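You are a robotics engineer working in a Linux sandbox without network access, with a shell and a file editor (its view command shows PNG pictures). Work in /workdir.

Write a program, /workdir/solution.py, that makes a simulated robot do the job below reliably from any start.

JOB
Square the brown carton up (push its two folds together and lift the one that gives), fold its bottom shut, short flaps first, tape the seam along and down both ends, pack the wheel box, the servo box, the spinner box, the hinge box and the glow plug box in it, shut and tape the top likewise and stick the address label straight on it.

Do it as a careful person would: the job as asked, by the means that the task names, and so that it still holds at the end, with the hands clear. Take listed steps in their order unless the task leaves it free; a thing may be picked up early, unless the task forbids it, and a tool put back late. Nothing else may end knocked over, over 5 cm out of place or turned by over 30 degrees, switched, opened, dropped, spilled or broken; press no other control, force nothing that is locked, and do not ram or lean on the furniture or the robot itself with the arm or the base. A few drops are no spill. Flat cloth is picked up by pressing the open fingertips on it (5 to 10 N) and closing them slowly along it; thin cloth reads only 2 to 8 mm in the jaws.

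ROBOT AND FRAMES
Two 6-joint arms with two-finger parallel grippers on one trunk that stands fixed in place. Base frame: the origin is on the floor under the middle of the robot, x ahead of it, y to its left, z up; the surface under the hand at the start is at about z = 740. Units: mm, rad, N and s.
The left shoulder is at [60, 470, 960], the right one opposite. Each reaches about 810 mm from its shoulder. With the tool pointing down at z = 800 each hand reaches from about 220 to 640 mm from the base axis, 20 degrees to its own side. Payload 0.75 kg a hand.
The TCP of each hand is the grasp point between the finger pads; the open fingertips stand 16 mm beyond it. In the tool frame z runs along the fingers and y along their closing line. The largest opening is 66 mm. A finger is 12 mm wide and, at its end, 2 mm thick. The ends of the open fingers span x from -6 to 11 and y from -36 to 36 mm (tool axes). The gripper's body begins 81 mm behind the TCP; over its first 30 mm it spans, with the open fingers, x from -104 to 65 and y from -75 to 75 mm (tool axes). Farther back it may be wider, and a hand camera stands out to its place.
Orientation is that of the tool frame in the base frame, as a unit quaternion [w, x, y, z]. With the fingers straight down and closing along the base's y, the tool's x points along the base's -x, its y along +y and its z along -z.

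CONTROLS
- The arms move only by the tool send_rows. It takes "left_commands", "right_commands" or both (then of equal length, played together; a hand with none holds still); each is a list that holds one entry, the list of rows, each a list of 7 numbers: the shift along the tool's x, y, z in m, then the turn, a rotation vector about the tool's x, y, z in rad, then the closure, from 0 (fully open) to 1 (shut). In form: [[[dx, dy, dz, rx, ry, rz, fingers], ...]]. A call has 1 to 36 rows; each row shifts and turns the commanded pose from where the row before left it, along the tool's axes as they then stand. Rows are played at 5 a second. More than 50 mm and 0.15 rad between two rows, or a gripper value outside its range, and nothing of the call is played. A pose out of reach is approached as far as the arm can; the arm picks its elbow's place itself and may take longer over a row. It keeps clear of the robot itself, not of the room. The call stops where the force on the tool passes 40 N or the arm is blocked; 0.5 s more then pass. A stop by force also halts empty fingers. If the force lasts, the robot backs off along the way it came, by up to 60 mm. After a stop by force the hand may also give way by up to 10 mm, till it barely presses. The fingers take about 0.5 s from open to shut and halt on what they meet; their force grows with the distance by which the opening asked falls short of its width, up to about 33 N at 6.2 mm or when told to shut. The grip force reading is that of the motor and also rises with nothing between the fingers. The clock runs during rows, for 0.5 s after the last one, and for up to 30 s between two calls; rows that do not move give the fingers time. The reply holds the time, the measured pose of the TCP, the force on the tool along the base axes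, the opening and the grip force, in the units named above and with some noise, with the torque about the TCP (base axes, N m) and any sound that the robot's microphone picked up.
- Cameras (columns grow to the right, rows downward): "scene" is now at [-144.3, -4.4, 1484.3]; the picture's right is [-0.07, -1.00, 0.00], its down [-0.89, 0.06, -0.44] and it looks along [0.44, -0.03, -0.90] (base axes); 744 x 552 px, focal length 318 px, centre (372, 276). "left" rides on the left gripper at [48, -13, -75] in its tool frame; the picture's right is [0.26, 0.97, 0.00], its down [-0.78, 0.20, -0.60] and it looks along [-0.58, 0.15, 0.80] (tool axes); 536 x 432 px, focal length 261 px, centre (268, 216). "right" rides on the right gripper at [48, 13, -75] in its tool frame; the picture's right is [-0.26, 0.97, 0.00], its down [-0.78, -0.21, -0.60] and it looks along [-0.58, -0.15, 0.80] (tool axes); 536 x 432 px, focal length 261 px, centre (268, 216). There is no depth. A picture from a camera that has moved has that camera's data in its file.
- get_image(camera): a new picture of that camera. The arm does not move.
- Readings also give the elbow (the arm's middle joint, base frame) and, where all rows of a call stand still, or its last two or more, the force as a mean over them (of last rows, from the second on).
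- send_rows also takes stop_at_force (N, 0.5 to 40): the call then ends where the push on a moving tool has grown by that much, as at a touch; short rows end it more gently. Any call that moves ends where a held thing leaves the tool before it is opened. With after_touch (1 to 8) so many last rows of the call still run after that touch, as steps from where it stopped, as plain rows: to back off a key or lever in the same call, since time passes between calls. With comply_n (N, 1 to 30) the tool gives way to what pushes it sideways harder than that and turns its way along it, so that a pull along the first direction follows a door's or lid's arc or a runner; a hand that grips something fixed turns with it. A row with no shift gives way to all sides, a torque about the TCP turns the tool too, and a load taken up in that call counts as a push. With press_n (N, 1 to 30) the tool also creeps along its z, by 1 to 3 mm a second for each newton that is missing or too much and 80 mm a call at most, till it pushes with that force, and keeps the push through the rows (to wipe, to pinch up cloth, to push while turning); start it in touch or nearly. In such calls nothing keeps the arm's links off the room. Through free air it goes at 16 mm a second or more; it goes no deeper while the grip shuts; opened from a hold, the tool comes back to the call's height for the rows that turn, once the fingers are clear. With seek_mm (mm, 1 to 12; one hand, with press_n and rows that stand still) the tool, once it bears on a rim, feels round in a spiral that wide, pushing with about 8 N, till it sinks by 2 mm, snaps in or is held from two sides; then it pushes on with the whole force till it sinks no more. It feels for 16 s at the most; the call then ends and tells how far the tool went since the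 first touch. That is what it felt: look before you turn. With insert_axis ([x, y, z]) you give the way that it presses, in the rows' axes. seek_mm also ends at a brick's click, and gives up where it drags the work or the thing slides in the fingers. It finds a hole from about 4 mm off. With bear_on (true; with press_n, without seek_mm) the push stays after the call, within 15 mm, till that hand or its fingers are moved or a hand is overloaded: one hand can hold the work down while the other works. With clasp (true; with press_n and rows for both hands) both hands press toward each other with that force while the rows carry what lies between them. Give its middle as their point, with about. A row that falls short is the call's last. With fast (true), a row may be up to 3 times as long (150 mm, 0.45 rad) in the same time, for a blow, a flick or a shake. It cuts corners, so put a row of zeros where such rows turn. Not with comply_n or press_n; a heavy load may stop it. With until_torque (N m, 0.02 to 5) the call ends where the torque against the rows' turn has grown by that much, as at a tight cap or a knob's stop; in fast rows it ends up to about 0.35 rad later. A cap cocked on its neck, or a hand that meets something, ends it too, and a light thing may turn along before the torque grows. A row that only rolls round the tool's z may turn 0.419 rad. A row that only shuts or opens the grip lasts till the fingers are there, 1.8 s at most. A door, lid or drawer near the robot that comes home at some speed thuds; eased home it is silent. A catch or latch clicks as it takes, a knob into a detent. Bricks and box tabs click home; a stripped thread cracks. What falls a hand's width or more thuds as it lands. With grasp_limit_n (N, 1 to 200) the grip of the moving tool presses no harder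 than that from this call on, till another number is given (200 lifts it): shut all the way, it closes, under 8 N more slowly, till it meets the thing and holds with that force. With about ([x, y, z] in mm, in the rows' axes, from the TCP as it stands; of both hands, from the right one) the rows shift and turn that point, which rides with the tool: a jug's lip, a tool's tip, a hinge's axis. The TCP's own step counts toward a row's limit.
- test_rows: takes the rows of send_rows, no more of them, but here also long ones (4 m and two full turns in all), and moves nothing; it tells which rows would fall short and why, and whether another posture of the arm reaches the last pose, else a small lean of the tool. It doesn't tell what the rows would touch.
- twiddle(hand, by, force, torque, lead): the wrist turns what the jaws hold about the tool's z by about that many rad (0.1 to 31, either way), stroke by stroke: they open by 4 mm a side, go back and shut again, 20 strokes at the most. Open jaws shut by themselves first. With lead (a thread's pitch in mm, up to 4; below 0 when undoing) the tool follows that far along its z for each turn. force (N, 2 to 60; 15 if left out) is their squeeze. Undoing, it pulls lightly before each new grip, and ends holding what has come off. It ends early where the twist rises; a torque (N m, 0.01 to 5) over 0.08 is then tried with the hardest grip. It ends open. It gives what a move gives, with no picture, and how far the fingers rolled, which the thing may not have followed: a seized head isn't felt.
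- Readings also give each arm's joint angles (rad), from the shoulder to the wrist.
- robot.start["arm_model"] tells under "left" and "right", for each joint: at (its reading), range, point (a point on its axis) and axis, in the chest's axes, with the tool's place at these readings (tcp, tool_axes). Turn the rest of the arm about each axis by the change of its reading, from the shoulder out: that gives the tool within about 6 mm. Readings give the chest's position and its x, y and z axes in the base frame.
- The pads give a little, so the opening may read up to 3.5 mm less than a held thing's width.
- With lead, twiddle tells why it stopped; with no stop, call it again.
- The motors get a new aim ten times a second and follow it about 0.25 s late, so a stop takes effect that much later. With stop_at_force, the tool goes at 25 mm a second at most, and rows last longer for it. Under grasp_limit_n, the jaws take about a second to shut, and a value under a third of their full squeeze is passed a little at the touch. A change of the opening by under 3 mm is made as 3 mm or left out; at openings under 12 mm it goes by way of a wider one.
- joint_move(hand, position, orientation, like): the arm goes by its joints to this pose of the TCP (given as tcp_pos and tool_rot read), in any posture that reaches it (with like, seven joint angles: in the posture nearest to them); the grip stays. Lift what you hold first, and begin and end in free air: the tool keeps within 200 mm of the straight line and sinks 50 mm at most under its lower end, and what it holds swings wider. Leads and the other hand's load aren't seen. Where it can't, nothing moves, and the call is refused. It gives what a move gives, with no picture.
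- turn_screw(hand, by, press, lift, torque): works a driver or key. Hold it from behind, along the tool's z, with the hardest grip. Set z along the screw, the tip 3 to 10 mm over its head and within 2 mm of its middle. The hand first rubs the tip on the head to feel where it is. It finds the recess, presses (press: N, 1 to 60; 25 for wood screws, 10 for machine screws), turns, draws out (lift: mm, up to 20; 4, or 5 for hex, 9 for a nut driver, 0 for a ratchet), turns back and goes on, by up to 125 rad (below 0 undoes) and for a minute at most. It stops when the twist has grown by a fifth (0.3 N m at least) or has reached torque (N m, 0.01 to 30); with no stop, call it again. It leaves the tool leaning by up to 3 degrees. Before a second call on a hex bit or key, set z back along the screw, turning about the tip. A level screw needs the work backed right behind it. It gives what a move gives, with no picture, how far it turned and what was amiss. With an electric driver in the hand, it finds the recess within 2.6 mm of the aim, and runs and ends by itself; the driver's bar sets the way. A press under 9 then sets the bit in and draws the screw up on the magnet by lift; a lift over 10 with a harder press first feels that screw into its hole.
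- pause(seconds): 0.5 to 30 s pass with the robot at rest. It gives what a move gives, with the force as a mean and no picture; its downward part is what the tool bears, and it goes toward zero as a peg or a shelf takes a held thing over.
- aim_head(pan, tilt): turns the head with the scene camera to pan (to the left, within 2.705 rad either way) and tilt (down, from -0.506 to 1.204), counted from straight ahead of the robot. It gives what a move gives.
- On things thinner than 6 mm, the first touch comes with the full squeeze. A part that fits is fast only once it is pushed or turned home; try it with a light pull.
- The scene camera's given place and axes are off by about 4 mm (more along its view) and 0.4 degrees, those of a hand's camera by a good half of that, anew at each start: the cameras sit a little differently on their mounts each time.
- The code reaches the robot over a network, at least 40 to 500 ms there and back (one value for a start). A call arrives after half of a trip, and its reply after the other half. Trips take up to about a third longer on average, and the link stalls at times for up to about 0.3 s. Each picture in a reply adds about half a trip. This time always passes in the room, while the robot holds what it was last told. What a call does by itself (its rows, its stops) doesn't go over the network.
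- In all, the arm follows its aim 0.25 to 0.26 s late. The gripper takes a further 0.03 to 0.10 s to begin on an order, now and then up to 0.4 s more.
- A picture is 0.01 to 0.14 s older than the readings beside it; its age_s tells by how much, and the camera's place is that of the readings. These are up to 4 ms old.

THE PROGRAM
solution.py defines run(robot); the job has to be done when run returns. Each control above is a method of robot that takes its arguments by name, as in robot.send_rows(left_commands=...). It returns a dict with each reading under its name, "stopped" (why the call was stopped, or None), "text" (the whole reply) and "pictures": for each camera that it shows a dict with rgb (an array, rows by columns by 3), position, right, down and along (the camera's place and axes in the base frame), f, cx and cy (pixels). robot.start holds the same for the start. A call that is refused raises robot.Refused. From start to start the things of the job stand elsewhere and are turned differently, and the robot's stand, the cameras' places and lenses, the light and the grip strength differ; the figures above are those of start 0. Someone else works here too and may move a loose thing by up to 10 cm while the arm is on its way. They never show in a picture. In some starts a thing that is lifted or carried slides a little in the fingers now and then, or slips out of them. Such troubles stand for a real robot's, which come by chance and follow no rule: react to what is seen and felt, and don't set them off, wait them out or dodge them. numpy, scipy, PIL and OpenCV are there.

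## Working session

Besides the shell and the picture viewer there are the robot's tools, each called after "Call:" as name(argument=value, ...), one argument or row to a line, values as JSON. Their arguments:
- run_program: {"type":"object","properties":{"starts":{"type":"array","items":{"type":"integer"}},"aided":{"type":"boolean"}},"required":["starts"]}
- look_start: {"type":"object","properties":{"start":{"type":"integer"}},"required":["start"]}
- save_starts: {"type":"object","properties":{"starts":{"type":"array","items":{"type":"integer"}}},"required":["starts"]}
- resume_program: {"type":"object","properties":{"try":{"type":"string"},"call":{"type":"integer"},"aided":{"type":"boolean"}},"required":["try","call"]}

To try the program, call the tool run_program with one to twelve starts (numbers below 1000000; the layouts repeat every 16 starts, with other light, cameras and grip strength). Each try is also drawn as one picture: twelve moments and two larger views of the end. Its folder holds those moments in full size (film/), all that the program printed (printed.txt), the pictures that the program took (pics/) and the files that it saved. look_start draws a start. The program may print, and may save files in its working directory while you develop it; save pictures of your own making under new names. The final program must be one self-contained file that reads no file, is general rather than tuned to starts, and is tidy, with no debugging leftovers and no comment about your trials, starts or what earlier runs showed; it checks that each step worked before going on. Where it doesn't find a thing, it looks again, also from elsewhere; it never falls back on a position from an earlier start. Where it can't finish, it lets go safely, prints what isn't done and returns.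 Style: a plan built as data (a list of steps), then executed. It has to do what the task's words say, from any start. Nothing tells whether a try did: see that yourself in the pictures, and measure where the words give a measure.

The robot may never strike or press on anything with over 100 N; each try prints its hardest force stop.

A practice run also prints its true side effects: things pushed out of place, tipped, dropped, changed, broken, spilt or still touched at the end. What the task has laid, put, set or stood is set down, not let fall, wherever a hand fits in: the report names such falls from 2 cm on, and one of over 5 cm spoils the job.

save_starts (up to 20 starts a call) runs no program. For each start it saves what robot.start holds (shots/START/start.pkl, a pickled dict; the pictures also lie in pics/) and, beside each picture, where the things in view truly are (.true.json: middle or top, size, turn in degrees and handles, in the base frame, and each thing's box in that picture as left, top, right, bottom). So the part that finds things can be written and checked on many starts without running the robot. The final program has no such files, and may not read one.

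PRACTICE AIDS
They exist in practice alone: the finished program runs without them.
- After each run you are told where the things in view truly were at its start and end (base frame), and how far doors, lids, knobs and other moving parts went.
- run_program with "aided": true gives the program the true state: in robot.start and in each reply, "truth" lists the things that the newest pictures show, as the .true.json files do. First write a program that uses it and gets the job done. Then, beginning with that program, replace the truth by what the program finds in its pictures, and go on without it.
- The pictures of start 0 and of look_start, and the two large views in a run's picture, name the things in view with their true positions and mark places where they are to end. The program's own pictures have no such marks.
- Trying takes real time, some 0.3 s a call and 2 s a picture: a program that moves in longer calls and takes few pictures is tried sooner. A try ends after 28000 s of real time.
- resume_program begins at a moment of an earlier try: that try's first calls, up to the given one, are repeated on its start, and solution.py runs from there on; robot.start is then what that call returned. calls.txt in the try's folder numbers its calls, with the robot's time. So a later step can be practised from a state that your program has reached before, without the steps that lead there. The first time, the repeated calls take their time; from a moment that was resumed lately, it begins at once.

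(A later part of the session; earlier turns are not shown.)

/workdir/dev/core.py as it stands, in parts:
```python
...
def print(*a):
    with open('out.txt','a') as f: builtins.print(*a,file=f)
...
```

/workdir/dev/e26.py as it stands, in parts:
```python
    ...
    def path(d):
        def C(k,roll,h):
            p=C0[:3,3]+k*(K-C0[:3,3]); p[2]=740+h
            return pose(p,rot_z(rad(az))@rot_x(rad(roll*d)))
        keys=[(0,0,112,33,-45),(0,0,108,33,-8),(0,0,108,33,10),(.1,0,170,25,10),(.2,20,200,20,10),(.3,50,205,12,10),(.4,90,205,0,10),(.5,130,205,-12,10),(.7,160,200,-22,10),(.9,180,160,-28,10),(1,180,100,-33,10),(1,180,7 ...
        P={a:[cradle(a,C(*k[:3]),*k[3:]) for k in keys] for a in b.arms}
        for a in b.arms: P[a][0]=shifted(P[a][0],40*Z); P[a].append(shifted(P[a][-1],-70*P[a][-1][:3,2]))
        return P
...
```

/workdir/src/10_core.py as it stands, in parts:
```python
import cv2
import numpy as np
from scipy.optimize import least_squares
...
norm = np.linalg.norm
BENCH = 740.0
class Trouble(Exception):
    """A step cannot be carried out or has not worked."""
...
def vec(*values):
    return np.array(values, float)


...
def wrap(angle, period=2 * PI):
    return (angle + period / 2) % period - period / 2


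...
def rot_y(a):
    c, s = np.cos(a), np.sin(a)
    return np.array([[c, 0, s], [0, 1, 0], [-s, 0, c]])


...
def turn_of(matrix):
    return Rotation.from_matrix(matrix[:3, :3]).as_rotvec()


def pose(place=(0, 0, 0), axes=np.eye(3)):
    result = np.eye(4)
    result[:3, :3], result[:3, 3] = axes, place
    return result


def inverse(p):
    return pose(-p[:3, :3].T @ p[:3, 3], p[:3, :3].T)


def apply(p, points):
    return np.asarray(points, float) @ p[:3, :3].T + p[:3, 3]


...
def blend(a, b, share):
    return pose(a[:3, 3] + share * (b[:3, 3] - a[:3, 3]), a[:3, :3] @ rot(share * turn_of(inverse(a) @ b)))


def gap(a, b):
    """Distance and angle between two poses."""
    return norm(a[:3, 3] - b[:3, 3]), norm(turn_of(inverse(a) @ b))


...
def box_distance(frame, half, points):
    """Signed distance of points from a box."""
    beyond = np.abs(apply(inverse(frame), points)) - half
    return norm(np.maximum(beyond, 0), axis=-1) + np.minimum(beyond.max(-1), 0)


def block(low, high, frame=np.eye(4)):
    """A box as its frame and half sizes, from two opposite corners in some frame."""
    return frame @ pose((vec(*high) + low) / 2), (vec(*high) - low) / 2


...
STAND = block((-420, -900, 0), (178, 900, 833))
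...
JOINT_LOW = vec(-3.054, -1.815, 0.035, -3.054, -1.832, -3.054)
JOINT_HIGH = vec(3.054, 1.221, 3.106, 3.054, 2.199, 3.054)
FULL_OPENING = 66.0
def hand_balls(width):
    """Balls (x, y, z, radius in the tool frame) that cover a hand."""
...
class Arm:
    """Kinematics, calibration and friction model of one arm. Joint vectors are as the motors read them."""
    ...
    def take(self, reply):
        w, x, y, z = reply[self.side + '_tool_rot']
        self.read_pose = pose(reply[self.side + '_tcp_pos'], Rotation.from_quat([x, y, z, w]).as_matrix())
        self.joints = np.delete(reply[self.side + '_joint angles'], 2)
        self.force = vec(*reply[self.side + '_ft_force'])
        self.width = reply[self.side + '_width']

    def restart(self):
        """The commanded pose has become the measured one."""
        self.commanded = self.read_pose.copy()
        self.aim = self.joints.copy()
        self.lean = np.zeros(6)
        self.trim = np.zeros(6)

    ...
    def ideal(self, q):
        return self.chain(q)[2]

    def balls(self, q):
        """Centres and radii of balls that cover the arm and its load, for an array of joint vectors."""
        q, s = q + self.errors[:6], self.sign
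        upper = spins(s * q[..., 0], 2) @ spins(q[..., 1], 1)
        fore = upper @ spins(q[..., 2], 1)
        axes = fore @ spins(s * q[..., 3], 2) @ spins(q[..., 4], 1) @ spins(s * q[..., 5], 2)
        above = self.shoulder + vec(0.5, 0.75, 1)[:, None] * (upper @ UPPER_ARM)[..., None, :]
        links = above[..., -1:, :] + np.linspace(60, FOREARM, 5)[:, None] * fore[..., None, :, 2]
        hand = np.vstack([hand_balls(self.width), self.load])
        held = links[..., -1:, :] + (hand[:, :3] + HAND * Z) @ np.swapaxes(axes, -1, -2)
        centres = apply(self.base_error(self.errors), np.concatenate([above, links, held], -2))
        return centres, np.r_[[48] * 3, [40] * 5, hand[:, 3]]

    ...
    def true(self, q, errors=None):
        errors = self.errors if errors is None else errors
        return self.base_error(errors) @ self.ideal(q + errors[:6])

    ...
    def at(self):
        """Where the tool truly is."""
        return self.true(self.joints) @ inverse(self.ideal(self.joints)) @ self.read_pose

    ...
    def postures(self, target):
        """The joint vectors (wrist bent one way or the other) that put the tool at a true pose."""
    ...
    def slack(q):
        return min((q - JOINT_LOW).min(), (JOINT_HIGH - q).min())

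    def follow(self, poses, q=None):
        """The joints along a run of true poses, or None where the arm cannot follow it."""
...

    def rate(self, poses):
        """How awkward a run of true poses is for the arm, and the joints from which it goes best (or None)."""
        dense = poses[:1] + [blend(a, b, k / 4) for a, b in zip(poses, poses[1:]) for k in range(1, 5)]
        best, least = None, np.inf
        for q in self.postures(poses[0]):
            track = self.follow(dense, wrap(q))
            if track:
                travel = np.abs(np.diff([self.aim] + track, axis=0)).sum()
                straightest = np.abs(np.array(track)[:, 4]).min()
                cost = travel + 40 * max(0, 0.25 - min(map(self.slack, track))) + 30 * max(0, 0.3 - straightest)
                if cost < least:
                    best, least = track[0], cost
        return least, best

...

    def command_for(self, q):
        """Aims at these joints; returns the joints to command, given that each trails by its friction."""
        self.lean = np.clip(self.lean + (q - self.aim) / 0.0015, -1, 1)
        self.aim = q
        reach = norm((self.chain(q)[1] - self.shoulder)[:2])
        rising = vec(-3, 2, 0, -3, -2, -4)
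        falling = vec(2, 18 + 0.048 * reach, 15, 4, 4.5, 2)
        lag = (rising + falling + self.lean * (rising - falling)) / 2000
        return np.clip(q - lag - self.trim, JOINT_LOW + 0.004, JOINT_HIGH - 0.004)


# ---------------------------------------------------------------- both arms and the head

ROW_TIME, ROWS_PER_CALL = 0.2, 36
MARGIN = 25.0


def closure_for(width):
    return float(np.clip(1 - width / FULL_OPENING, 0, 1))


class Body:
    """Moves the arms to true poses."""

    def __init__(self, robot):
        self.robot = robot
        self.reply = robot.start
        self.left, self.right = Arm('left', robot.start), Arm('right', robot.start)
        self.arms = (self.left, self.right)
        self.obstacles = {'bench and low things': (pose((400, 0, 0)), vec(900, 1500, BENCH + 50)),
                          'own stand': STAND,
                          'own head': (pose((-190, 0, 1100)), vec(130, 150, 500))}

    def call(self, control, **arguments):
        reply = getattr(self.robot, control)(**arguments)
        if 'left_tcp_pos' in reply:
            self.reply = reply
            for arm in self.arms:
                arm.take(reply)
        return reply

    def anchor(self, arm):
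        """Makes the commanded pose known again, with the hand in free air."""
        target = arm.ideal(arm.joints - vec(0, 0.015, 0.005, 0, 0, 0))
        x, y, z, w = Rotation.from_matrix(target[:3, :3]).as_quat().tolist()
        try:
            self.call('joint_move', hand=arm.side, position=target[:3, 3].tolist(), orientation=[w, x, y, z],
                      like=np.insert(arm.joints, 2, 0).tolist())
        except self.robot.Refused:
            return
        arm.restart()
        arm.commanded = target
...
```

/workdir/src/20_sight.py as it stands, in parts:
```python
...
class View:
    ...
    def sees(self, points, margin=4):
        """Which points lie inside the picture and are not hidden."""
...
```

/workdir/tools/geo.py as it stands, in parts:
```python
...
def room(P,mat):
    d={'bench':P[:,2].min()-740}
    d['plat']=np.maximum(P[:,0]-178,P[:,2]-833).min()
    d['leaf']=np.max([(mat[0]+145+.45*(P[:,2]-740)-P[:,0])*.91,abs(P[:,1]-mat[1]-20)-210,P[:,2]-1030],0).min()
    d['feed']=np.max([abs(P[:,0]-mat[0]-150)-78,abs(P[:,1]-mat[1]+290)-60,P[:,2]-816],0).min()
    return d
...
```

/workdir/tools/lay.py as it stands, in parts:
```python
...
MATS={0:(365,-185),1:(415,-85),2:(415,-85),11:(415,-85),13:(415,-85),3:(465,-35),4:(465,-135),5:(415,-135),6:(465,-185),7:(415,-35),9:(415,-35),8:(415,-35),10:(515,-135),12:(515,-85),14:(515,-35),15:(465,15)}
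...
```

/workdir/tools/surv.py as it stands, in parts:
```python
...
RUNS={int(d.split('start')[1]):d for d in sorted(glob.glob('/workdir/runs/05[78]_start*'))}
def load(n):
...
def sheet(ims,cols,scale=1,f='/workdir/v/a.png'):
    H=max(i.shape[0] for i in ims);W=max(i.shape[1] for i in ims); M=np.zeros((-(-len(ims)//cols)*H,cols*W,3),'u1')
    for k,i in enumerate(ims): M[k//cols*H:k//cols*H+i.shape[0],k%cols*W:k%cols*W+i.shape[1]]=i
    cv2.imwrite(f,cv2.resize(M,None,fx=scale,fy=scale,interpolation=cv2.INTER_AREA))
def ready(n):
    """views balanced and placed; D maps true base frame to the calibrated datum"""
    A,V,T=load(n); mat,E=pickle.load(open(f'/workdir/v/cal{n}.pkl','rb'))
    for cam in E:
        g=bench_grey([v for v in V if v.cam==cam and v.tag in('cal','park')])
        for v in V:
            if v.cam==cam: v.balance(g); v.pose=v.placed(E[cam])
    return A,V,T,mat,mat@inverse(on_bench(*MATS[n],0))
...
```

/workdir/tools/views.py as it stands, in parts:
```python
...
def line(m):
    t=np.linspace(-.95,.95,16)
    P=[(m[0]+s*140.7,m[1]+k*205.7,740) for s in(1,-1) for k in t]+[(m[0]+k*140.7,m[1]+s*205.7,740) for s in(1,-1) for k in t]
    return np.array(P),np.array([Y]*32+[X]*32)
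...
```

View /workdir/v/a.png

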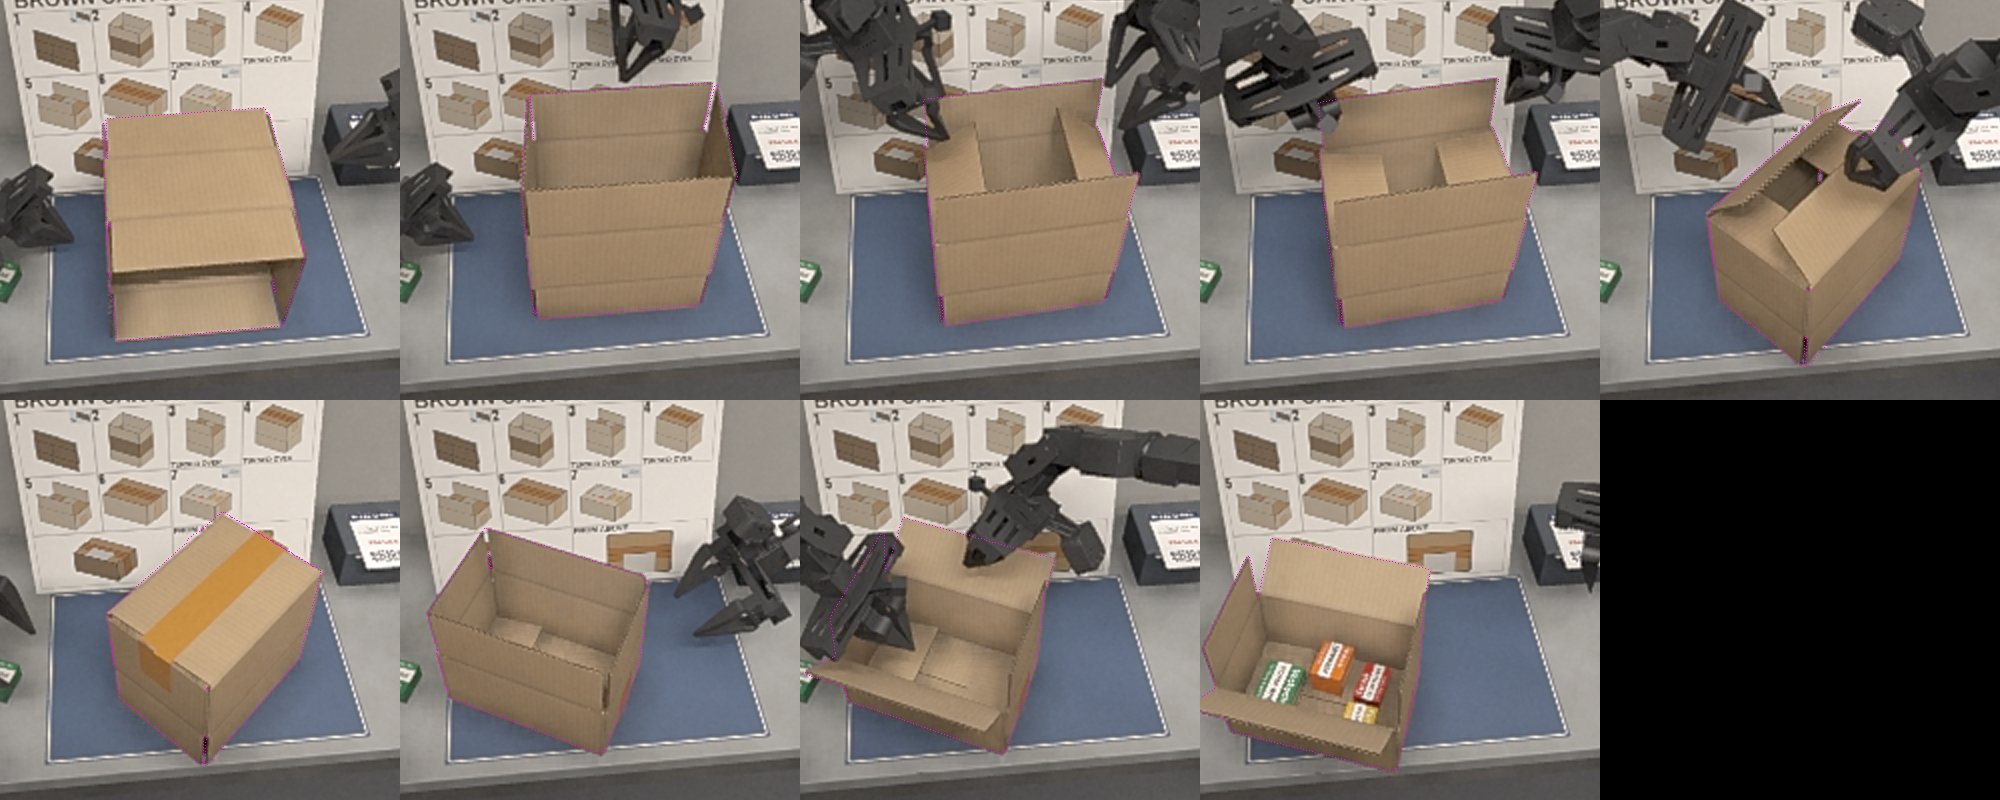

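```bash
cd /workdir/tools; python3 - <<'E'
from surv import *
A,V,T,mat,D=ready(2)
F=mat@pose((145,20,0),rot_y(.42))
ys=np.arange(215,-215,-.6); zs=np.arange(310,-5,-.6)
P=apply(F,np.array([[(0,y,z) for y in ys] for z in zs]))
best=sorted(V,key=lambda v:-v.sees(P[::20,::20].reshape(-1,3)).mean()/norm(v.eye-P.mean((0,1))))[:2]
sheet([(255*(v.at(P,v.rgb)/255)**.8).astype('u1')[:,:,::-1] for v in best],2)
E
```

```text
(no output)
```

View /workdir/v/a.png

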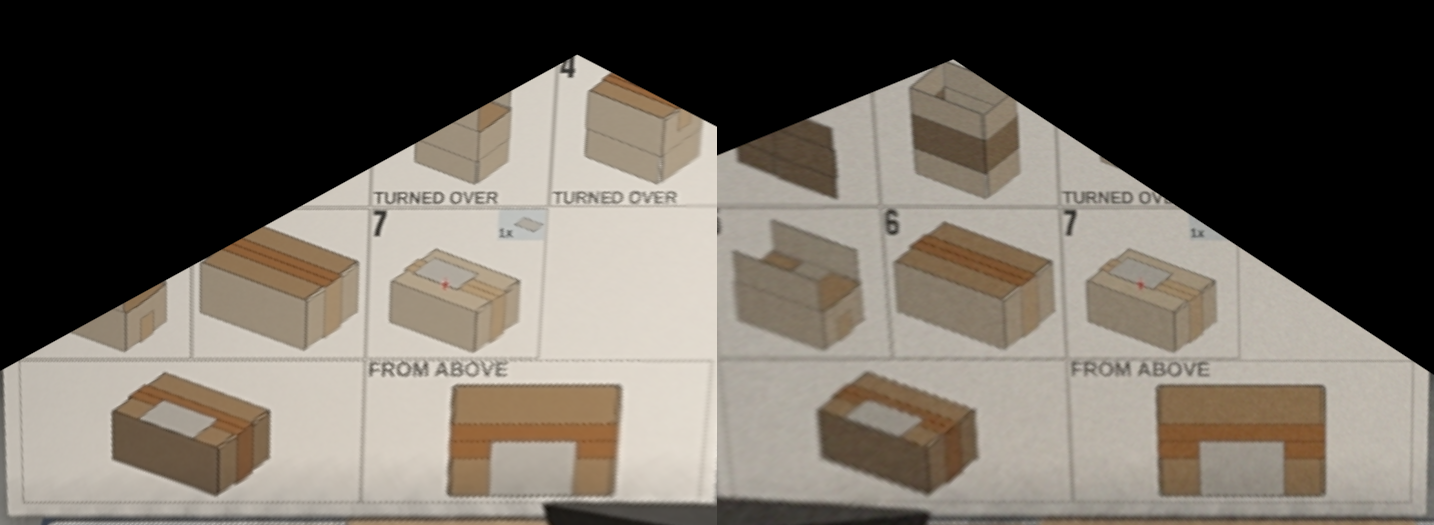

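```bash
cd /workdir; df -h . | tail -1; du -sh runs; ls runs/056_start2 runs/056_start2/pics | head -40; head -5 runs/056_start2/calls.txt; cat tools/last; python3 - <<'E'
import sys; sys.path.insert(0,'tools')
from surv import *
A,V,T=load(2)
for k in ('wheel box','blue tape gun','address label','label feeder','brown carton','carton leaflet'): print(T.get(k))
names=set()
for n in RUNS:
    A,V,T=load(n); m=MATS[n]
    print(n,[(k,(vec(*t['centre'])-(*m,740)).round().tolist(),t['size']) for k,t in T.items() if not any(w in k for w in('brown','box','label','gun','leaflet'))])
E
grep -h "TEXT" runs/058_start*/out.txt | cut -c1-260 | sort | uniq -c | sort -rn | head
```

```text
/dev/vda        252G  2.6G   79G   4% /
1.1G	runs
runs/056_start2:
calls.txt
film
film.png
out.txt
pics
printed.txt
s01_s.pkl
s01_s.png
s02_s.pkl
s02_s.png
s03_s.pkl
s03_s.png
s04_s.pkl
s04_s.png
s05_s.pkl
s05_s.png
s06_s.pkl
s06_s.png
s07_s.pkl
s07_s.png
solution.py
state_packed.pkl

runs/056_start2/pics:
234_scene.json
234_scene.png
243_scene.json
243_scene.png
256_scene.json
256_scene.png
270_scene.json
270_scene.png
285_scene.json
285_scene.png
300_scene.json
300_scene.png
315_scene.json
315_scene.png
319_scene.json
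1 0.8 s joint_move
2 1.8 s joint_move
3 3.1 s aim_head
4 8.9 s send_rows
5 11.3 s send_rows
#!/bin/bash
ls -d /workdir/runs/[0-9]* | sort | tail -1
{'name': 'wheel box', 'centre': [407.0, 209.0, 753.0], 'size': [92.0, 50.0, 26.0], 'yaw': 68.0, 'tilt': 0, 'foot_top_z': [740.0, 766.0]}
{'name': 'blue tape gun', 'centre': [454.0, -518.0, 769.0], 'size': [307.0, 125.0, 58.0], 'yaw': 5.0, 'tilt': 0, 'foot_top_z': [740.0, 798.0], 'handles': [[362.0, -543.0, 769.0]]}
{'name': 'address label', 'centre': [555.0, -375.0, 815.0], 'size': [76.0, 114.0, 0.0], 'yaw': -90.0, 'tilt': 0, 'foot_top_z': [814.0, 816.0]}
{'name': 'label feeder', 'centre': [581.0, -375.0, 777.0], 'size': [120.0, 118.0, 75.0], 'yaw': -90.0, 'tilt': 0, 'foot_top_z': [740.0, 815.0]}
{'name': 'brown carton', 'centre': [420.0, -10.0, 742.0], 'size': [220.0, 101.0, 4.0], 'yaw': -90.0, 'tilt': 0, 'foot_top_z': [740.0, 743.0]}
{'name': 'carton leaflet', 'centre': [627.0, -65.0, 885.0], 'size': [420.0, 136.0, 290.0], 'yaw': -90.0, 'tilt': 0, 'foot_top_z': [740.0, 1030.0]}
0 [('round cowl', [-15.0, -765.0, 44.0], [157.0, 154.0, 88.0]), ('speed controller', [-175.0, -765.0, 7.0], [55.0, 27.0, 15.0])]
3 [('round cowl', [-15.0, -765.0, 44.0], [157.0, 154.0, 88.0]), ('speed controller', [-175.0, -765.0, 7.0], [55.0, 27.0, 15.0])]
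1 [('round cowl', [-15.0, -765.0, 44.0], [157.0, 154.0, 88.0]), ('speed controller', [-175.0, -765.0, 7.0], [55.0, 27.0, 15.0])]
10 [('round cowl', [-15.0, -765.0, 44.0], [157.0, 154.0, 88.0])]
12 [('round cowl', [-15.0, -765.0, 44.0], [157.0, 154.0, 88.0])]
14 [('round cowl', [-15.0, -765.0, 44.0], [157.0, 154.0, 88.0])]
15 []
2 [('round cowl', [-15.0, -765.0, 44.0], [157.0, 154.0, 88.0])]
4 [('round cowl', [-15.0, -765.0, 44.0], [157.0, 154.0, 88.0]), ('speed controller', [-175.0, -765.0, 7.0], [55.0, 27.0, 15.0])]
5 []
6 []
8 [('round cowl', [-15.0, -765.0, 44.0], [157.0, 154.0, 88.0])]
9 [('round cowl', [-15.0, -765.0, 44.0], [157.0, 154.0, 88.0])]
      1    TEXT 35 ["right hand out of reach, approached as far as the arm can: row 2 (row 2: the arm can't take that pose from this posture; short by 4.0 mm and 0.0 rad)"]
```

```bash
cd /workdir; grep -h "TEXT" runs/04[3-9]_start2/out.txt runs/05[0-6]_start2/out.txt | sed 's/TEXT [0-9]*//' | cut -c1-230 | sort | uniq -c | sort -rn | head -14; cat runs/047_start2/out.txt | cut -c1-170 | head -40; python3 - <<'E'
import pickle
S,D=pickle.load(open('/workdir/runs/058_start2/data.pkl','rb')); print(D[0][2].keys()); print(S.keys())
E
```

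```text
     10     ['heard: rip']
      3     ['heard: snap']
      3     ['heard: rip, rip']
      1     ['stopped in row 7 (right hand): the force on the tool passed its limit at 48 N (the readings are from after the stop); the commanded pose is now the measured one']
      1     ['stopped in row 6 (right hand): the force on the tool passed its limit at 40 N (the readings are from after the stop); the commanded pose is now the measured one']
      1     ['stopped in row 12 (right hand): the force on the tool passed its limit at 40 N (the readings are from after the stop); the commanded pose is now the measured one']
      1     ['heard: snap, rip']
      1     ['heard: rip, rip, rip, rip']
      1     ['heard: rip, rip, rip']
      1     ["right hand out of reach, approached as far as the arm can: row 13 (row 13: the arm can't take that pose from this posture; short by 13.0 mm and 0.087 rad)"]
   snap1 call 115 bbf=90 bw=92 fbf=90 ftf=2 lbf=98 ltf=0 lw=87 rbf=92 ('carton', [325.0, -153.0, 866.0], -45.0, 90)
116 (-135, 115, 0) roller [-134.3    0.7  116.2] F [-3.8 -7.6 -4.1] 21.6
117 (-122, 115, 0) roller [-128.7   -0.5  115.5] F [-6.2 -8.4 -5.1] 21.6
118 (-104, 115, 0) roller [-123.9   -0.7  115.4] F [-7.8 -6.9 -3.5] 21.8
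   TEXT 119 ['heard: rip']
119 (-104, 140, 0) roller [-121.8    2.   138.3] F [-3.8 -1.1 -8.9] 21.8
   TEXT 120 ['heard: rip']
120 (-104, 160, 0) roller [-121.3    0.5  159.8] F [-4.  -0.5 -9.3] 21.8
   TEXT 121 ['heard: rip']
121 (-104, 178, 0) roller [-121.8    1.7  175.8] F [-4.3 -1.2 -9.1] 21.8
   TEXT 122 ['heard: rip']
122 (-95, 178, 3) roller [-115.9   -0.3  184.9] F [-8.1 -6.4  0.6] 21.8
123 (-75, 177, 10) roller [-97.8  -1.  187.8] F [-6.4 -7.4  2.7] 23.0
   TEXT 124 ['heard: rip']
124 (-50, 177, 15) roller [-53.8  -2.1 192.2] F [-0.8  2.6  3.5] 22.4
   snap2 call 125 bbf=90 bw=92 fbf=90 ftf=2 lbf=98 ltf=0 lw=87 rbf=92 ('carton', [325.0, -153.0, 866.0], -45.0, 90)
   TEXT 129 ['heard: rip, rip']
129 (0, 177, 20) roller [ -5.   -4.7 191.4] F [-2.9  5.4  0.7] 22.1
   TEXT 130 ['heard: rip']
130 (50, 177, 25) roller [ 45.8  -3.9 190.6] F [-5.1  6.2  0.3] 22.1
   TEXT 131 ['heard: rip, rip']
131 (90, 178, 30) roller [ 87.   -2.5 189.7] F [-5.2  5.9 -1.6] 22.1
   TEXT 132 ['heard: rip']
132 (108, 182, 35) roller [107.4  -1.4 189.5] F [-6.4  5.  -2.4] 22.1
   snap3 call 133 bbf=90 bw=92 fbf=90 lbf=98 ltf=0 lw=87 rbf=92 ('carton', [325.0, -153.0, 866.0], -45.0, 90)
== saved edge at call 133 t 257.6
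134 (130, 172, 68) roller [135.8   1.5 167.1] F [ 8.6 -6.6 -4. ] 21.6
   TEXT 135 ['heard: rip']
135 (102, 172, 68) roller [118.9   3.5 158.9] F [13.7 -8.5 -5.7] 22.4
   TEXT 136 ['heard: rip']
136 (100, 150, 68) roller [115.8   2.3 141.7] F [ 6.7 -0.6 -0.8] 22.7
137 (100, 130, 68) roller [115.6   2.8 120. ] F [ 5.9  0.4 -1.9] 22.7
138 (100, 112, 68) roller [115.1   1.7 102.5] F [ 6.6 -0.5 -1.2] 22.7
   snap4 call 139 bbf=90 bw=92 fbf=90 lbf=98 ltf=0 lw=87 rbf=92 ('carton', [325.0, -154.0, 866.0], -45.0, 90)
140 (112, 112, 55) roller [114.6   4.6 103.6] F [ 8.3 -6.7 -6.6] 22.7
141 (122, 112, 40) roller [128.    4.3 107.6] F [ 7.5 -6.4 -6.6] 22.7
142 (135, 112, 32) roller [139.7   4.  109. ] F [ 7.4 -6.3 -4.8] 22.7
143 (165, 112, 32) roller [170.1   3.8 111.1] F [-6.5  6.5 -4.4] 22.7
144 (190, 150, 20) roller [193.6   2.9 146.8] F [ 0.8 -1.1 -7.5] 22.4
   snap5 call 147 bbf=90 btf=1 bw=92 fbf=90 lbf=98 ltf=0 lw=87 ('carton', [326.0, -153.0, 866.0], -45.0, 90)
dict_keys(['stopped', 'taken', 'truth', 'pictures'])
dict_keys(['stopped', 'text', 't', 'left_tcp_pos', 'left_tool_rot', 'left_ft_force', 'left_ft_torque', 'left_width', 'left_grasp_force', 'left_joint angles', 'left_elbow', 'right_tcp_pos', 'right_tool_rot', 'right_ft_force', 'right_ft_torque', 'right_width', 'right_grasp_force', 'right_joint angles', 'right_elbow', 'chest position', 'chest axes', 'head pan, tilt', 'truth', 'pictures', 'arm_model'])
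```

```bash
cd /workdir; mkdir -p dev/old; cp -r src dev/old/src_before_job; cp dev/harness.py dev/old/harness.py; python3 - <<'E'
s=open('src/10_core.py').read()
s=s.replace("import cv2\n","from itertools import product\n\nimport cv2\n",1)
s=s.replace('''    def balls(self, q):
        """Centres''','''    def balls(self, q, width=None):
        """Centres''')
s=s.replace("hand = np.vstack([hand_balls(self.width), self.load])","hand = np.vstack([hand_balls(self.width if width is None else width), self.load])")
a=s.index("    def rate(self, poses):"); b=s.index("    def command_for")
s=s[:a]+'''    def ways(self, poses):
        """The joint tracks by which the arm can follow a run of true poses, each with how awkward it is."""
        if not all(self.postures(p) for p in poses):
            return []
        dense = poses[:1] + [blend(a, b, k / 3) for a, b in zip(poses, poses[1:]) for k in (1, 2, 3)]
        tracks = filter(None, (self.follow(dense, wrap(q)) for q in self.postures(poses[0])))
        return [(self.awkwardness(np.array(track)), np.array(track)) for track in tracks]

    def awkwardness(self, track):
        travel = np.abs(np.diff(track, axis=0, prepend=[self.aim])).sum()
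        cramped, straight = 0.25 - self.slack(track), 0.35 - np.abs(track[:, 4]).min()
        stretched = 0.55 - track[:, 2].min()
        return 0.3 * travel + 30 * max(0, cramped) + 30 * max(0, straight) + 15 * max(0, stretched)

'''+s[b:]
a=s.index("# ---------------------------------------------------------------- both arms and the head")
s=s[:a]+'''# ---------------------------------------------------------------- both arms and the head

ROW_TIME, ROWS_PER_CALL = 0.2, 36
MARGIN = 25.0


def closure_for(width):
    return float(np.clip(1 - width / FULL_OPENING, 0, 1))


def choices(**values):
    """All combinations of some named values, each with a handicap that grows the later its values are listed."""
    combinations = product(*(enumerate(listed) for listed in values.values()))
    table = [(sum(rank for rank, _ in combination), dict(zip(values, (value for _, value in combination))))
             for combination in combinations]
    return sorted(table, key=lambda entry: entry[0])


class Way:
    """One way for an arm to do something: the option taken, its run of poses, its joint track and its cost."""

    def __init__(self, option, run, track, cost):
        self.option, self.run, self.track, self.cost = option, run, track, cost


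class Body:
    """Moves the arms to true poses."""

    def __init__(self, robot):
        self.robot = robot
        self.left, self.right = Arm('left', robot.start), Arm('right', robot.start)
        self.arms = (self.left, self.right)
        self.heard = ''

    def obstacles(self):
        return {'bench': block((-500, -1500, 0), (1300, 1500, BENCH - 12)), 'own stand': STAND,
                'own head': block((-320, -150, 600), (-60, 150, 1600))}

    def other(self, arm):
        return self.left if arm is self.right else self.right

    def call(self, control, **arguments):
        try:
            reply = getattr(self.robot, control)(**arguments)
        except self.robot.Refused as refusal:
            raise Trouble(f'{control} was refused: {refusal}')
        if 'left_tcp_pos' in reply:
            for arm in self.arms:
                arm.take(reply)
        self.heard += ''.join(line for line in reply['text'].splitlines() if line.startswith('heard'))
        return reply

    def wait(self, seconds):
        self.call('pause', seconds=seconds)

    def go_by_joints(self, arm, q):
        target = arm.ideal(q)
        x, y, z, w = Rotation.from_matrix(target[:3, :3]).as_quat().tolist()
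        reply = self.call('joint_move', hand=arm.side, position=target[:3, 3].tolist(), orientation=[w, x, y, z],
                          like=np.insert(q, 2, 0).tolist())
        arm.restart()
        if reply['stopped']:
            raise Trouble(f"the {arm.side} arm was stopped: {reply['stopped']}")
        arm.commanded = target

    def anchor(self, arm):
        """Makes the commanded pose known again, with the hand in free air."""
        self.go_by_joints(arm, arm.joints - vec(0, 0.015, 0.005, 0, 0, 0))

    def play(self, tracks, widths=None):
        """Plays joint tracks, one entry a row."""
        count = max(len(track) for track in tracks.values())
        poses, closures = {}, {}
        for arm, track in tracks.items():
            track = list(track) + [track[-1]] * (count - len(track))
            poses[arm] = [arm.commanded] + [arm.ideal(arm.command_for(q)) for q in track]
            width = (widths or {}).get(arm)
            closures[arm] = ([arm.closure] * count if width is None else
                             [closure_for(w) for w in np.broadcast_to(width, count)])
        rows = {arm: [] for arm in tracks}
        for i in range(count):
            steps = [gap(p[i], p[i + 1]) for p in poses.values()]
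            parts = int(max(max(d / 49, a / 0.147) for d, a in steps)) + 1
            for arm, p in poses.items():
                for k in range(parts):
                    step = inverse(blend(p[i], p[i + 1], k / parts)) @ blend(p[i], p[i + 1], (k + 1) / parts)
                    rows[arm].append([*(step[:3, 3] / 1000).tolist(), *turn_of(step).tolist(), closures[arm][i]])
        for first in range(0, len(rows[arm]), ROWS_PER_CALL):
            commands = {arm.side + '_commands': [rows[arm][first:first + ROWS_PER_CALL]] for arm in tracks}
            reply = self.call('send_rows', **commands)
            for arm in tracks:
                arm.closure = commands[arm.side + '_commands'][0][-1][6]
            stop = reply['stopped'] or next((key for key in reply if 'out of reach' in key), None)
            if stop:
                for arm in tracks:
                    arm.restart()
                raise Trouble(f'a move was cut short: {stop}')
        for arm in tracks:
            arm.commanded = poses[arm][-1]

    def move(self, routes, speed=150, widths=None, dwell=0):
        """Follows routes of true poses in straight lines, the arms keeping step.
        The speed, and a hand's width, is one number or one for each pose of the route."""
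        routes = {arm: [arm.goal] + (route if isinstance(route, list) else [route]) for arm, route in routes.items()}
        poses, done = {arm: [] for arm in routes}, []
        legs = max(len(route) for route in routes.values()) - 1
        for i, pace in enumerate(np.broadcast_to(speed, legs)):
            ends = {arm: (route[min(i, len(route) - 1)], route[min(i + 1, len(route) - 1)])
                    for arm, route in routes.items()}
            time = max(max(d / pace, a / 0.65) for d, a in (gap(*leg) for leg in ends.values()))
            count = max(1, int(np.ceil(time / ROW_TIME - 0.05)))
            done += [i + (k + 1) / count for k in range(count)]
            for arm, leg in ends.items():
                poses[arm] += [blend(*leg, (k + 1) / count) for k in range(count)]
        tracks = {arm: arm.follow(poses[arm]) for arm in routes}
        for arm, track in tracks.items():
            if track is None:
                raise Trouble(f'the {arm.side} arm cannot reach {routes[arm][-1][:3, 3].round()}')
        widths = {arm: np.interp(done + done[-1:] * dwell, 1 + np.arange(np.size(w)), np.ravel(w))
                  for arm, w in (widths or {}).items()}
        self.play({arm: track + [track[-1]] * dwell for arm, track in tracks.items()}, widths)

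    def grip(self, widths, rows=4):
        self.play({arm: [arm.aim] * rows for arm in widths}, widths)

    def settle(self, *arms, within=1.2, tries=2):
        """Works off what is left between where the hands are and where they are meant to be."""
        for _ in range(tries):
            off = [arm for arm in arms if gap(arm.at, arm.goal)[0] > within]
            if not off:
                return
            for arm in off:
                miss = arm.joints - arm.aim
                moved = np.abs(miss) > 0.0012
                same_way = moved & (np.sign(-miss) == np.sign(arm.lean))
                arm.trim = np.clip(arm.trim + np.where(same_way, miss, 0), -0.06, 0.06)
                arm.lean = np.where(moved, np.sign(-miss), arm.lean)
            self.play({arm: [arm.aim] * 2 for arm in off})

    def gaps(self, arm, track, others, width):
        """How near an arm's track comes to each obstacle, and to the other arm on its track."""
        centres, radii = arm.balls(track, width)
        gaps = {name: (box_distance(*box, centres) - radii).min() for name, box in self.obstacles().items()}
        far_centres, far_radii = self.other(arm).balls(np.array(others), width)
        spans = norm(centres[::3, :, None] - far_centres[::3, None], axis=-1) - radii[:, None] - far_radii
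        return {**gaps, 'other arm': spans.min()}

    def best_way(self, arm, make, options, width=0, touching=('carton',), others=None):
        """Of the runs that make(arm, **option) gives, the one that suits the arm best and leaves it most room."""
        best = None
        for handicap, option in options:
            if best and handicap + 1 > best.cost:
                break
            run = make(arm, **option)
            for awkwardness, track in arm.ways(run):
                gaps = self.gaps(arm, track, [self.other(arm).aim] if others is None else others, width)
                gaps = np.array([gaps[name] for name in gaps if not name.endswith(touching)])
                cost = handicap + awkwardness + 0.4 * np.maximum(0, 12 - gaps).sum()
                if gaps.min() > -12 and (best is None or cost < best.cost):
                    best = Way(option, run, track, cost)
        return best

    def choose(self, arms, make, options, width=0, touching=('carton',)):
        """The best way for each of the arms; with two, their runs go in step."""
        ways = {}
        for arm in arms:
            mate = ways.get(self.other(arm))
            unplanned = ('other arm',) if len(arms) > 1 and not mate else ()
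            ways[arm] = self.best_way(arm, make, options, width, touching + unplanned, mate and mate.track)
            if not ways[arm]:
                raise Trouble(f'the {arm.side} arm finds no way to {make.__name__.replace("_", " ")}')
        return ways

    def detour(self, arm, end, others):
        """A short, smooth curve of joint vectors to the end that keeps clear of everything known."""
        boxes = [*self.obstacles().values(), block((-500, -1500, 0), (1300, 1500, BENCH + 55))]
        far_centres, far_radii = self.other(arm).balls(np.array(others))
        far = cKDTree(far_centres.reshape(-1, 3))

        def clearance(q):
            centres, radii = arm.balls(q)
            spans, which = far.query(centres, distance_upper_bound=150)
            gaps = [spans - np.take(far_radii, which, mode='wrap')] + [box_distance(*box, centres) for box in boxes]
            return (np.min(gaps, axis=0) - radii).min(-1)

        s = np.linspace(0, 1, 33)[:, None]
        straight = arm.aim + s * (end - arm.aim)
        bumps = np.hstack([3 * s * (1 - s) ** 2, 3 * s ** 2 * (1 - s)])
        first, last = clearance(straight[[0, -1]])
        wanted = np.minimum(MARGIN, np.minimum(first + 150 * s, last + 150 * (1 - s))).ravel()

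        def judge(bends):
            curves = straight + bumps @ bends
            short = np.maximum(0, wanted - clearance(curves))
            beyond = np.maximum(0, np.maximum(JOINT_LOW + 0.02 - curves, curves - JOINT_HIGH + 0.02))
            length = norm(np.diff(curves, axis=1) * (2, 2, 1.5, 1, 1, 1), axis=2).sum(1)
            return length + 0.04 * short.sum(1) + 0.1 * short.max(1) + 50 * beyond.sum((1, 2)), short.max(1)

        dice = np.random.default_rng(0)
        best = np.zeros((2, 6))
        for spread in (0.3, 0.7, 1.2):
            if judge(best[None])[1][0] < 6:
                return straight + bumps @ best
            middle, scatter = np.tile(vec(0, -0.3, -0.1, 0, 0, 0), (2, 1)), np.full((2, 6), spread)
            for _ in range(8):
                bends = np.concatenate([[best], middle + scatter * dice.normal(size=(31, 2, 6))])
                elite = bends[np.argsort(judge(bends)[0])[:6]]
                best, middle, scatter = elite[0], elite.mean(0), 0.5 * scatter + 0.5 * elite.std(0)
        if judge(best[None])[1][0] > MARGIN - 6:
            raise Trouble(f'the {arm.side} arm finds no free way to {arm.true(end)[:3, 3].round()}')
        return straight + bumps @ best

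    def swing(self, ways, widths=None, speed=240, turning=0.7):
        """Goes through free air to where each arm's way begins."""
        tracks = {}
        for arm, way in ways.items():
            other = self.other(arm)
            others = tracks.get(other, [other.aim, ways[other].track[0] if other in ways else other.aim])
            curve = self.detour(arm, way.track[0], others)
            poses = [arm.ideal(q) for q in curve]
            steps = np.array([gap(a, b) for a, b in zip(poses, poses[1:])]) / (speed, turning)
            times = np.maximum(steps.max(1), np.abs(np.diff(curve, axis=0)).max(1) / (1.7 * turning))
            clock = np.r_[0, np.cumsum(times + 1e-6)]
            ticks = np.linspace(0, clock[-1], int(np.ceil(clock[-1] / ROW_TIME)) + 1)
            tracks[arm] = np.column_stack([np.interp(ticks, clock, joint) for joint in curve.T])
        for arm, track in tracks.items():
            straight = np.flatnonzero(np.abs(track[:, 4]) < 0.25)
            if len(straight) and track[:, 4].min() < 0 < track[:, 4].max():
                # Rows cannot lead a wrist through its straight position, so the robot's joint move does that stretch.
                self.play({arm: track[:straight[0] + 1]}, widths)
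                self.go_by_joints(arm, track[straight[-1]])
                tracks[arm] = track[straight[-1]:]
        self.play({arm: track[min(1, len(track) - 1):] for arm, track in tracks.items()}, widths)
        for arm in ways:
            if np.abs(arm.joints - arm.aim).max() > 0.3:
                self.go_by_joints(arm, arm.aim)
'''
open('src/10_core.py','w').write(s)
E
python3 -c "
import ast;ast.parse(open('/workdir/src/10_core.py').read())"
```

```text
(no output)
```

```bash
cd /workdir; cat tools/t1.py tools/t2.py | cut -c1-260; tail -5 runs/058_start5/out.txt | cut -c1-200; cat runs/058_start2/out.txt | head -14 | cut -c1-150
```

```text
from surv import *
import time
def survey(n):
    A,V,T=load(n); sc=V[0]; t0=time.process_time()
    sc.balance(bench_grey([sc])); mat=find_mat(sc); flat=find_flat(sc,mat); t1=time.process_time()
    c=T['brown carton']; tf=vec(*c['centre'])+75*heading(rad(c['yaw']))
    s=f"{n:2d} mat {plan_of(mat)[:2]-MATS[n]} {deg(plan_of(mat)[2]):.1f} flat {flat[:2]-tf[:2]} {deg(flat[2])-c['yaw']-90:.1f} {t1-t0:.1f}s"
    if len(V)<10: return s
    for cam in('left','right'):
        g=bench_grey([v for v in V if v.cam==cam and v.tag=='cal'])
        for v in V:
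            if v.cam==cam: v.balance(g)
    mat,E,ag=calibrate([sc]+[v for v in V if v.tag=='cal'],mat,flat)
    for v in V: v.pose=v.placed(E[v.cam])
    pickle.dump((mat,E),open(f'/workdir/v/cal{n}.pkl','wb'))
    card=apply(lying(*flat,FLAT),grid(range(-150,151,20),(0,),0)+grid([0],[0],30)); s+=' '+str([(round(float(np.median(v.hue[cardlike(v)>.5]))),round(float(np.median(v.saturation[cardlike(v)>.5])),2)) for v in (sc,V[5],V[6])])
    return s+f" | mat {plan_of(mat)[:2]-MATS[n]} {deg(plan_of(mat)[2]):.2f} {[int(ag[k]) for k in('scene','left','right')]} {np.abs(E['left']/ARM_ERRORS).max():.1f} {np.abs(E['right']/ARM_ERRORS).max():.1f} {time.process_time()-t1:.1f}s"+(f"\n{E['left'][:6]*10
if __name__=='__main__':
    np.set_printoptions(precision=1)
    for n in sorted(RUNS) if len(sys.argv)<2 else map(int,sys.argv[1:]):
        try: print(survey(n))
        except Trouble as e: print(n,e)
from surv import *
import time
def err(F,G,per=360):
    if F is None: return '  NONE  '
    d=inverse(G)@F; return '%3.0f%3.0f%3.0f|'%(d[0,3],d[1,3],wrap(deg(yaw_of(d[:3,0])),per))
for n in sorted(RUNS):
    if n==5:
        A,V,T=load(n); V[0].balance(bench_grey(V)); mat=find_mat(V[0]); D=mat@inverse(on_bench(*MATS[n],0))
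    else: A,V,T,mat,D=ready(n)
    sc=V[0]; [setattr(v,'screens',(STAND,block((0,-210,0),(20,210,320),mat@pose((145,20,0),rot_y(.42))))) for v in V]; s=h=''; t0=time.process_time()
    for name in BOXES:
        G=D@on_bench(*T[name]['centre'][:2],rad(T[name]['yaw'])); r=find_box(sc,name,(mat@pose((60,200,0)),(260,420)),mat)
        s+=err(r and r[0],G,180)+('*' if r and r[1][2]!=BOXES[name][0][2] else ' ')
        for v in V:
            if v.tag==name: r=find_box(v,name,(G,(130,130)),mat); h+=err(r and r[0],G,180)+('*' if r and r[1][2]!=BOXES[name][0][2] else ' ')
    t=T.get('blue tape gun',{}); G=D@pose(t['handles'][0],rot_z(rad(t['yaw']))) if 'handles' in t else pose()
    s+=' G'+err(find_gun(sc,(mat@pose((90,-440,0)),(200,170))),G)
    t=T['address label']; LB=D@pose(t['centre'],rot_z(rad(t['yaw']+90))); s+=' L'+err(find_label(sc,(mat@pose((120,-320,0)),(170,100))),LB)
    for v in V:
        if v.tag=='gun': h+=' G'+err(find_gun(v,(G@pose(ROLL_MIDDLE),(120,120))),G)
        if v.tag=='label': h+=' L'+err(find_label(v,(LB,(70,70))),LB)
    print('%2d'%n,s,'\n  ',h,'%.1fs'%(time.process_time()-t0))
                                ~~~~~~~~^^^
  File "solution.py", line 714, in find_mat
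    raise Trouble('the packing mat is not to be seen')
<run_path>.Trouble: the packing mat is not to be seen

[414.1 -82.2   0. ] [ 0.   0.9  2.7 -0.   0.  -0. ]
12.2 2 None
14.7 2 None
18.8 2 None
21.8 2 None
26.1 2 None
28.6 2 None
31.5 2 None
35.4 2 None
{'name': 'blue tape gun', 'centre': [454.0, -518.0, 769.0], 'size': [307.0, 125.0, 58.0], 'yaw': 5.0, 'tilt': 0, 'foot_top_z': [740.0, 798.0], 'handle
{'name': 'address label', 'centre': [555.0, -375.0, 815.0], 'size': [76.0, 114.0, 0.0], 'yaw': -90.0, 'tilt': 0, 'foot_top_z': [814.0, 816.0]}
35.4 None
39.9 None
43.0 None
```

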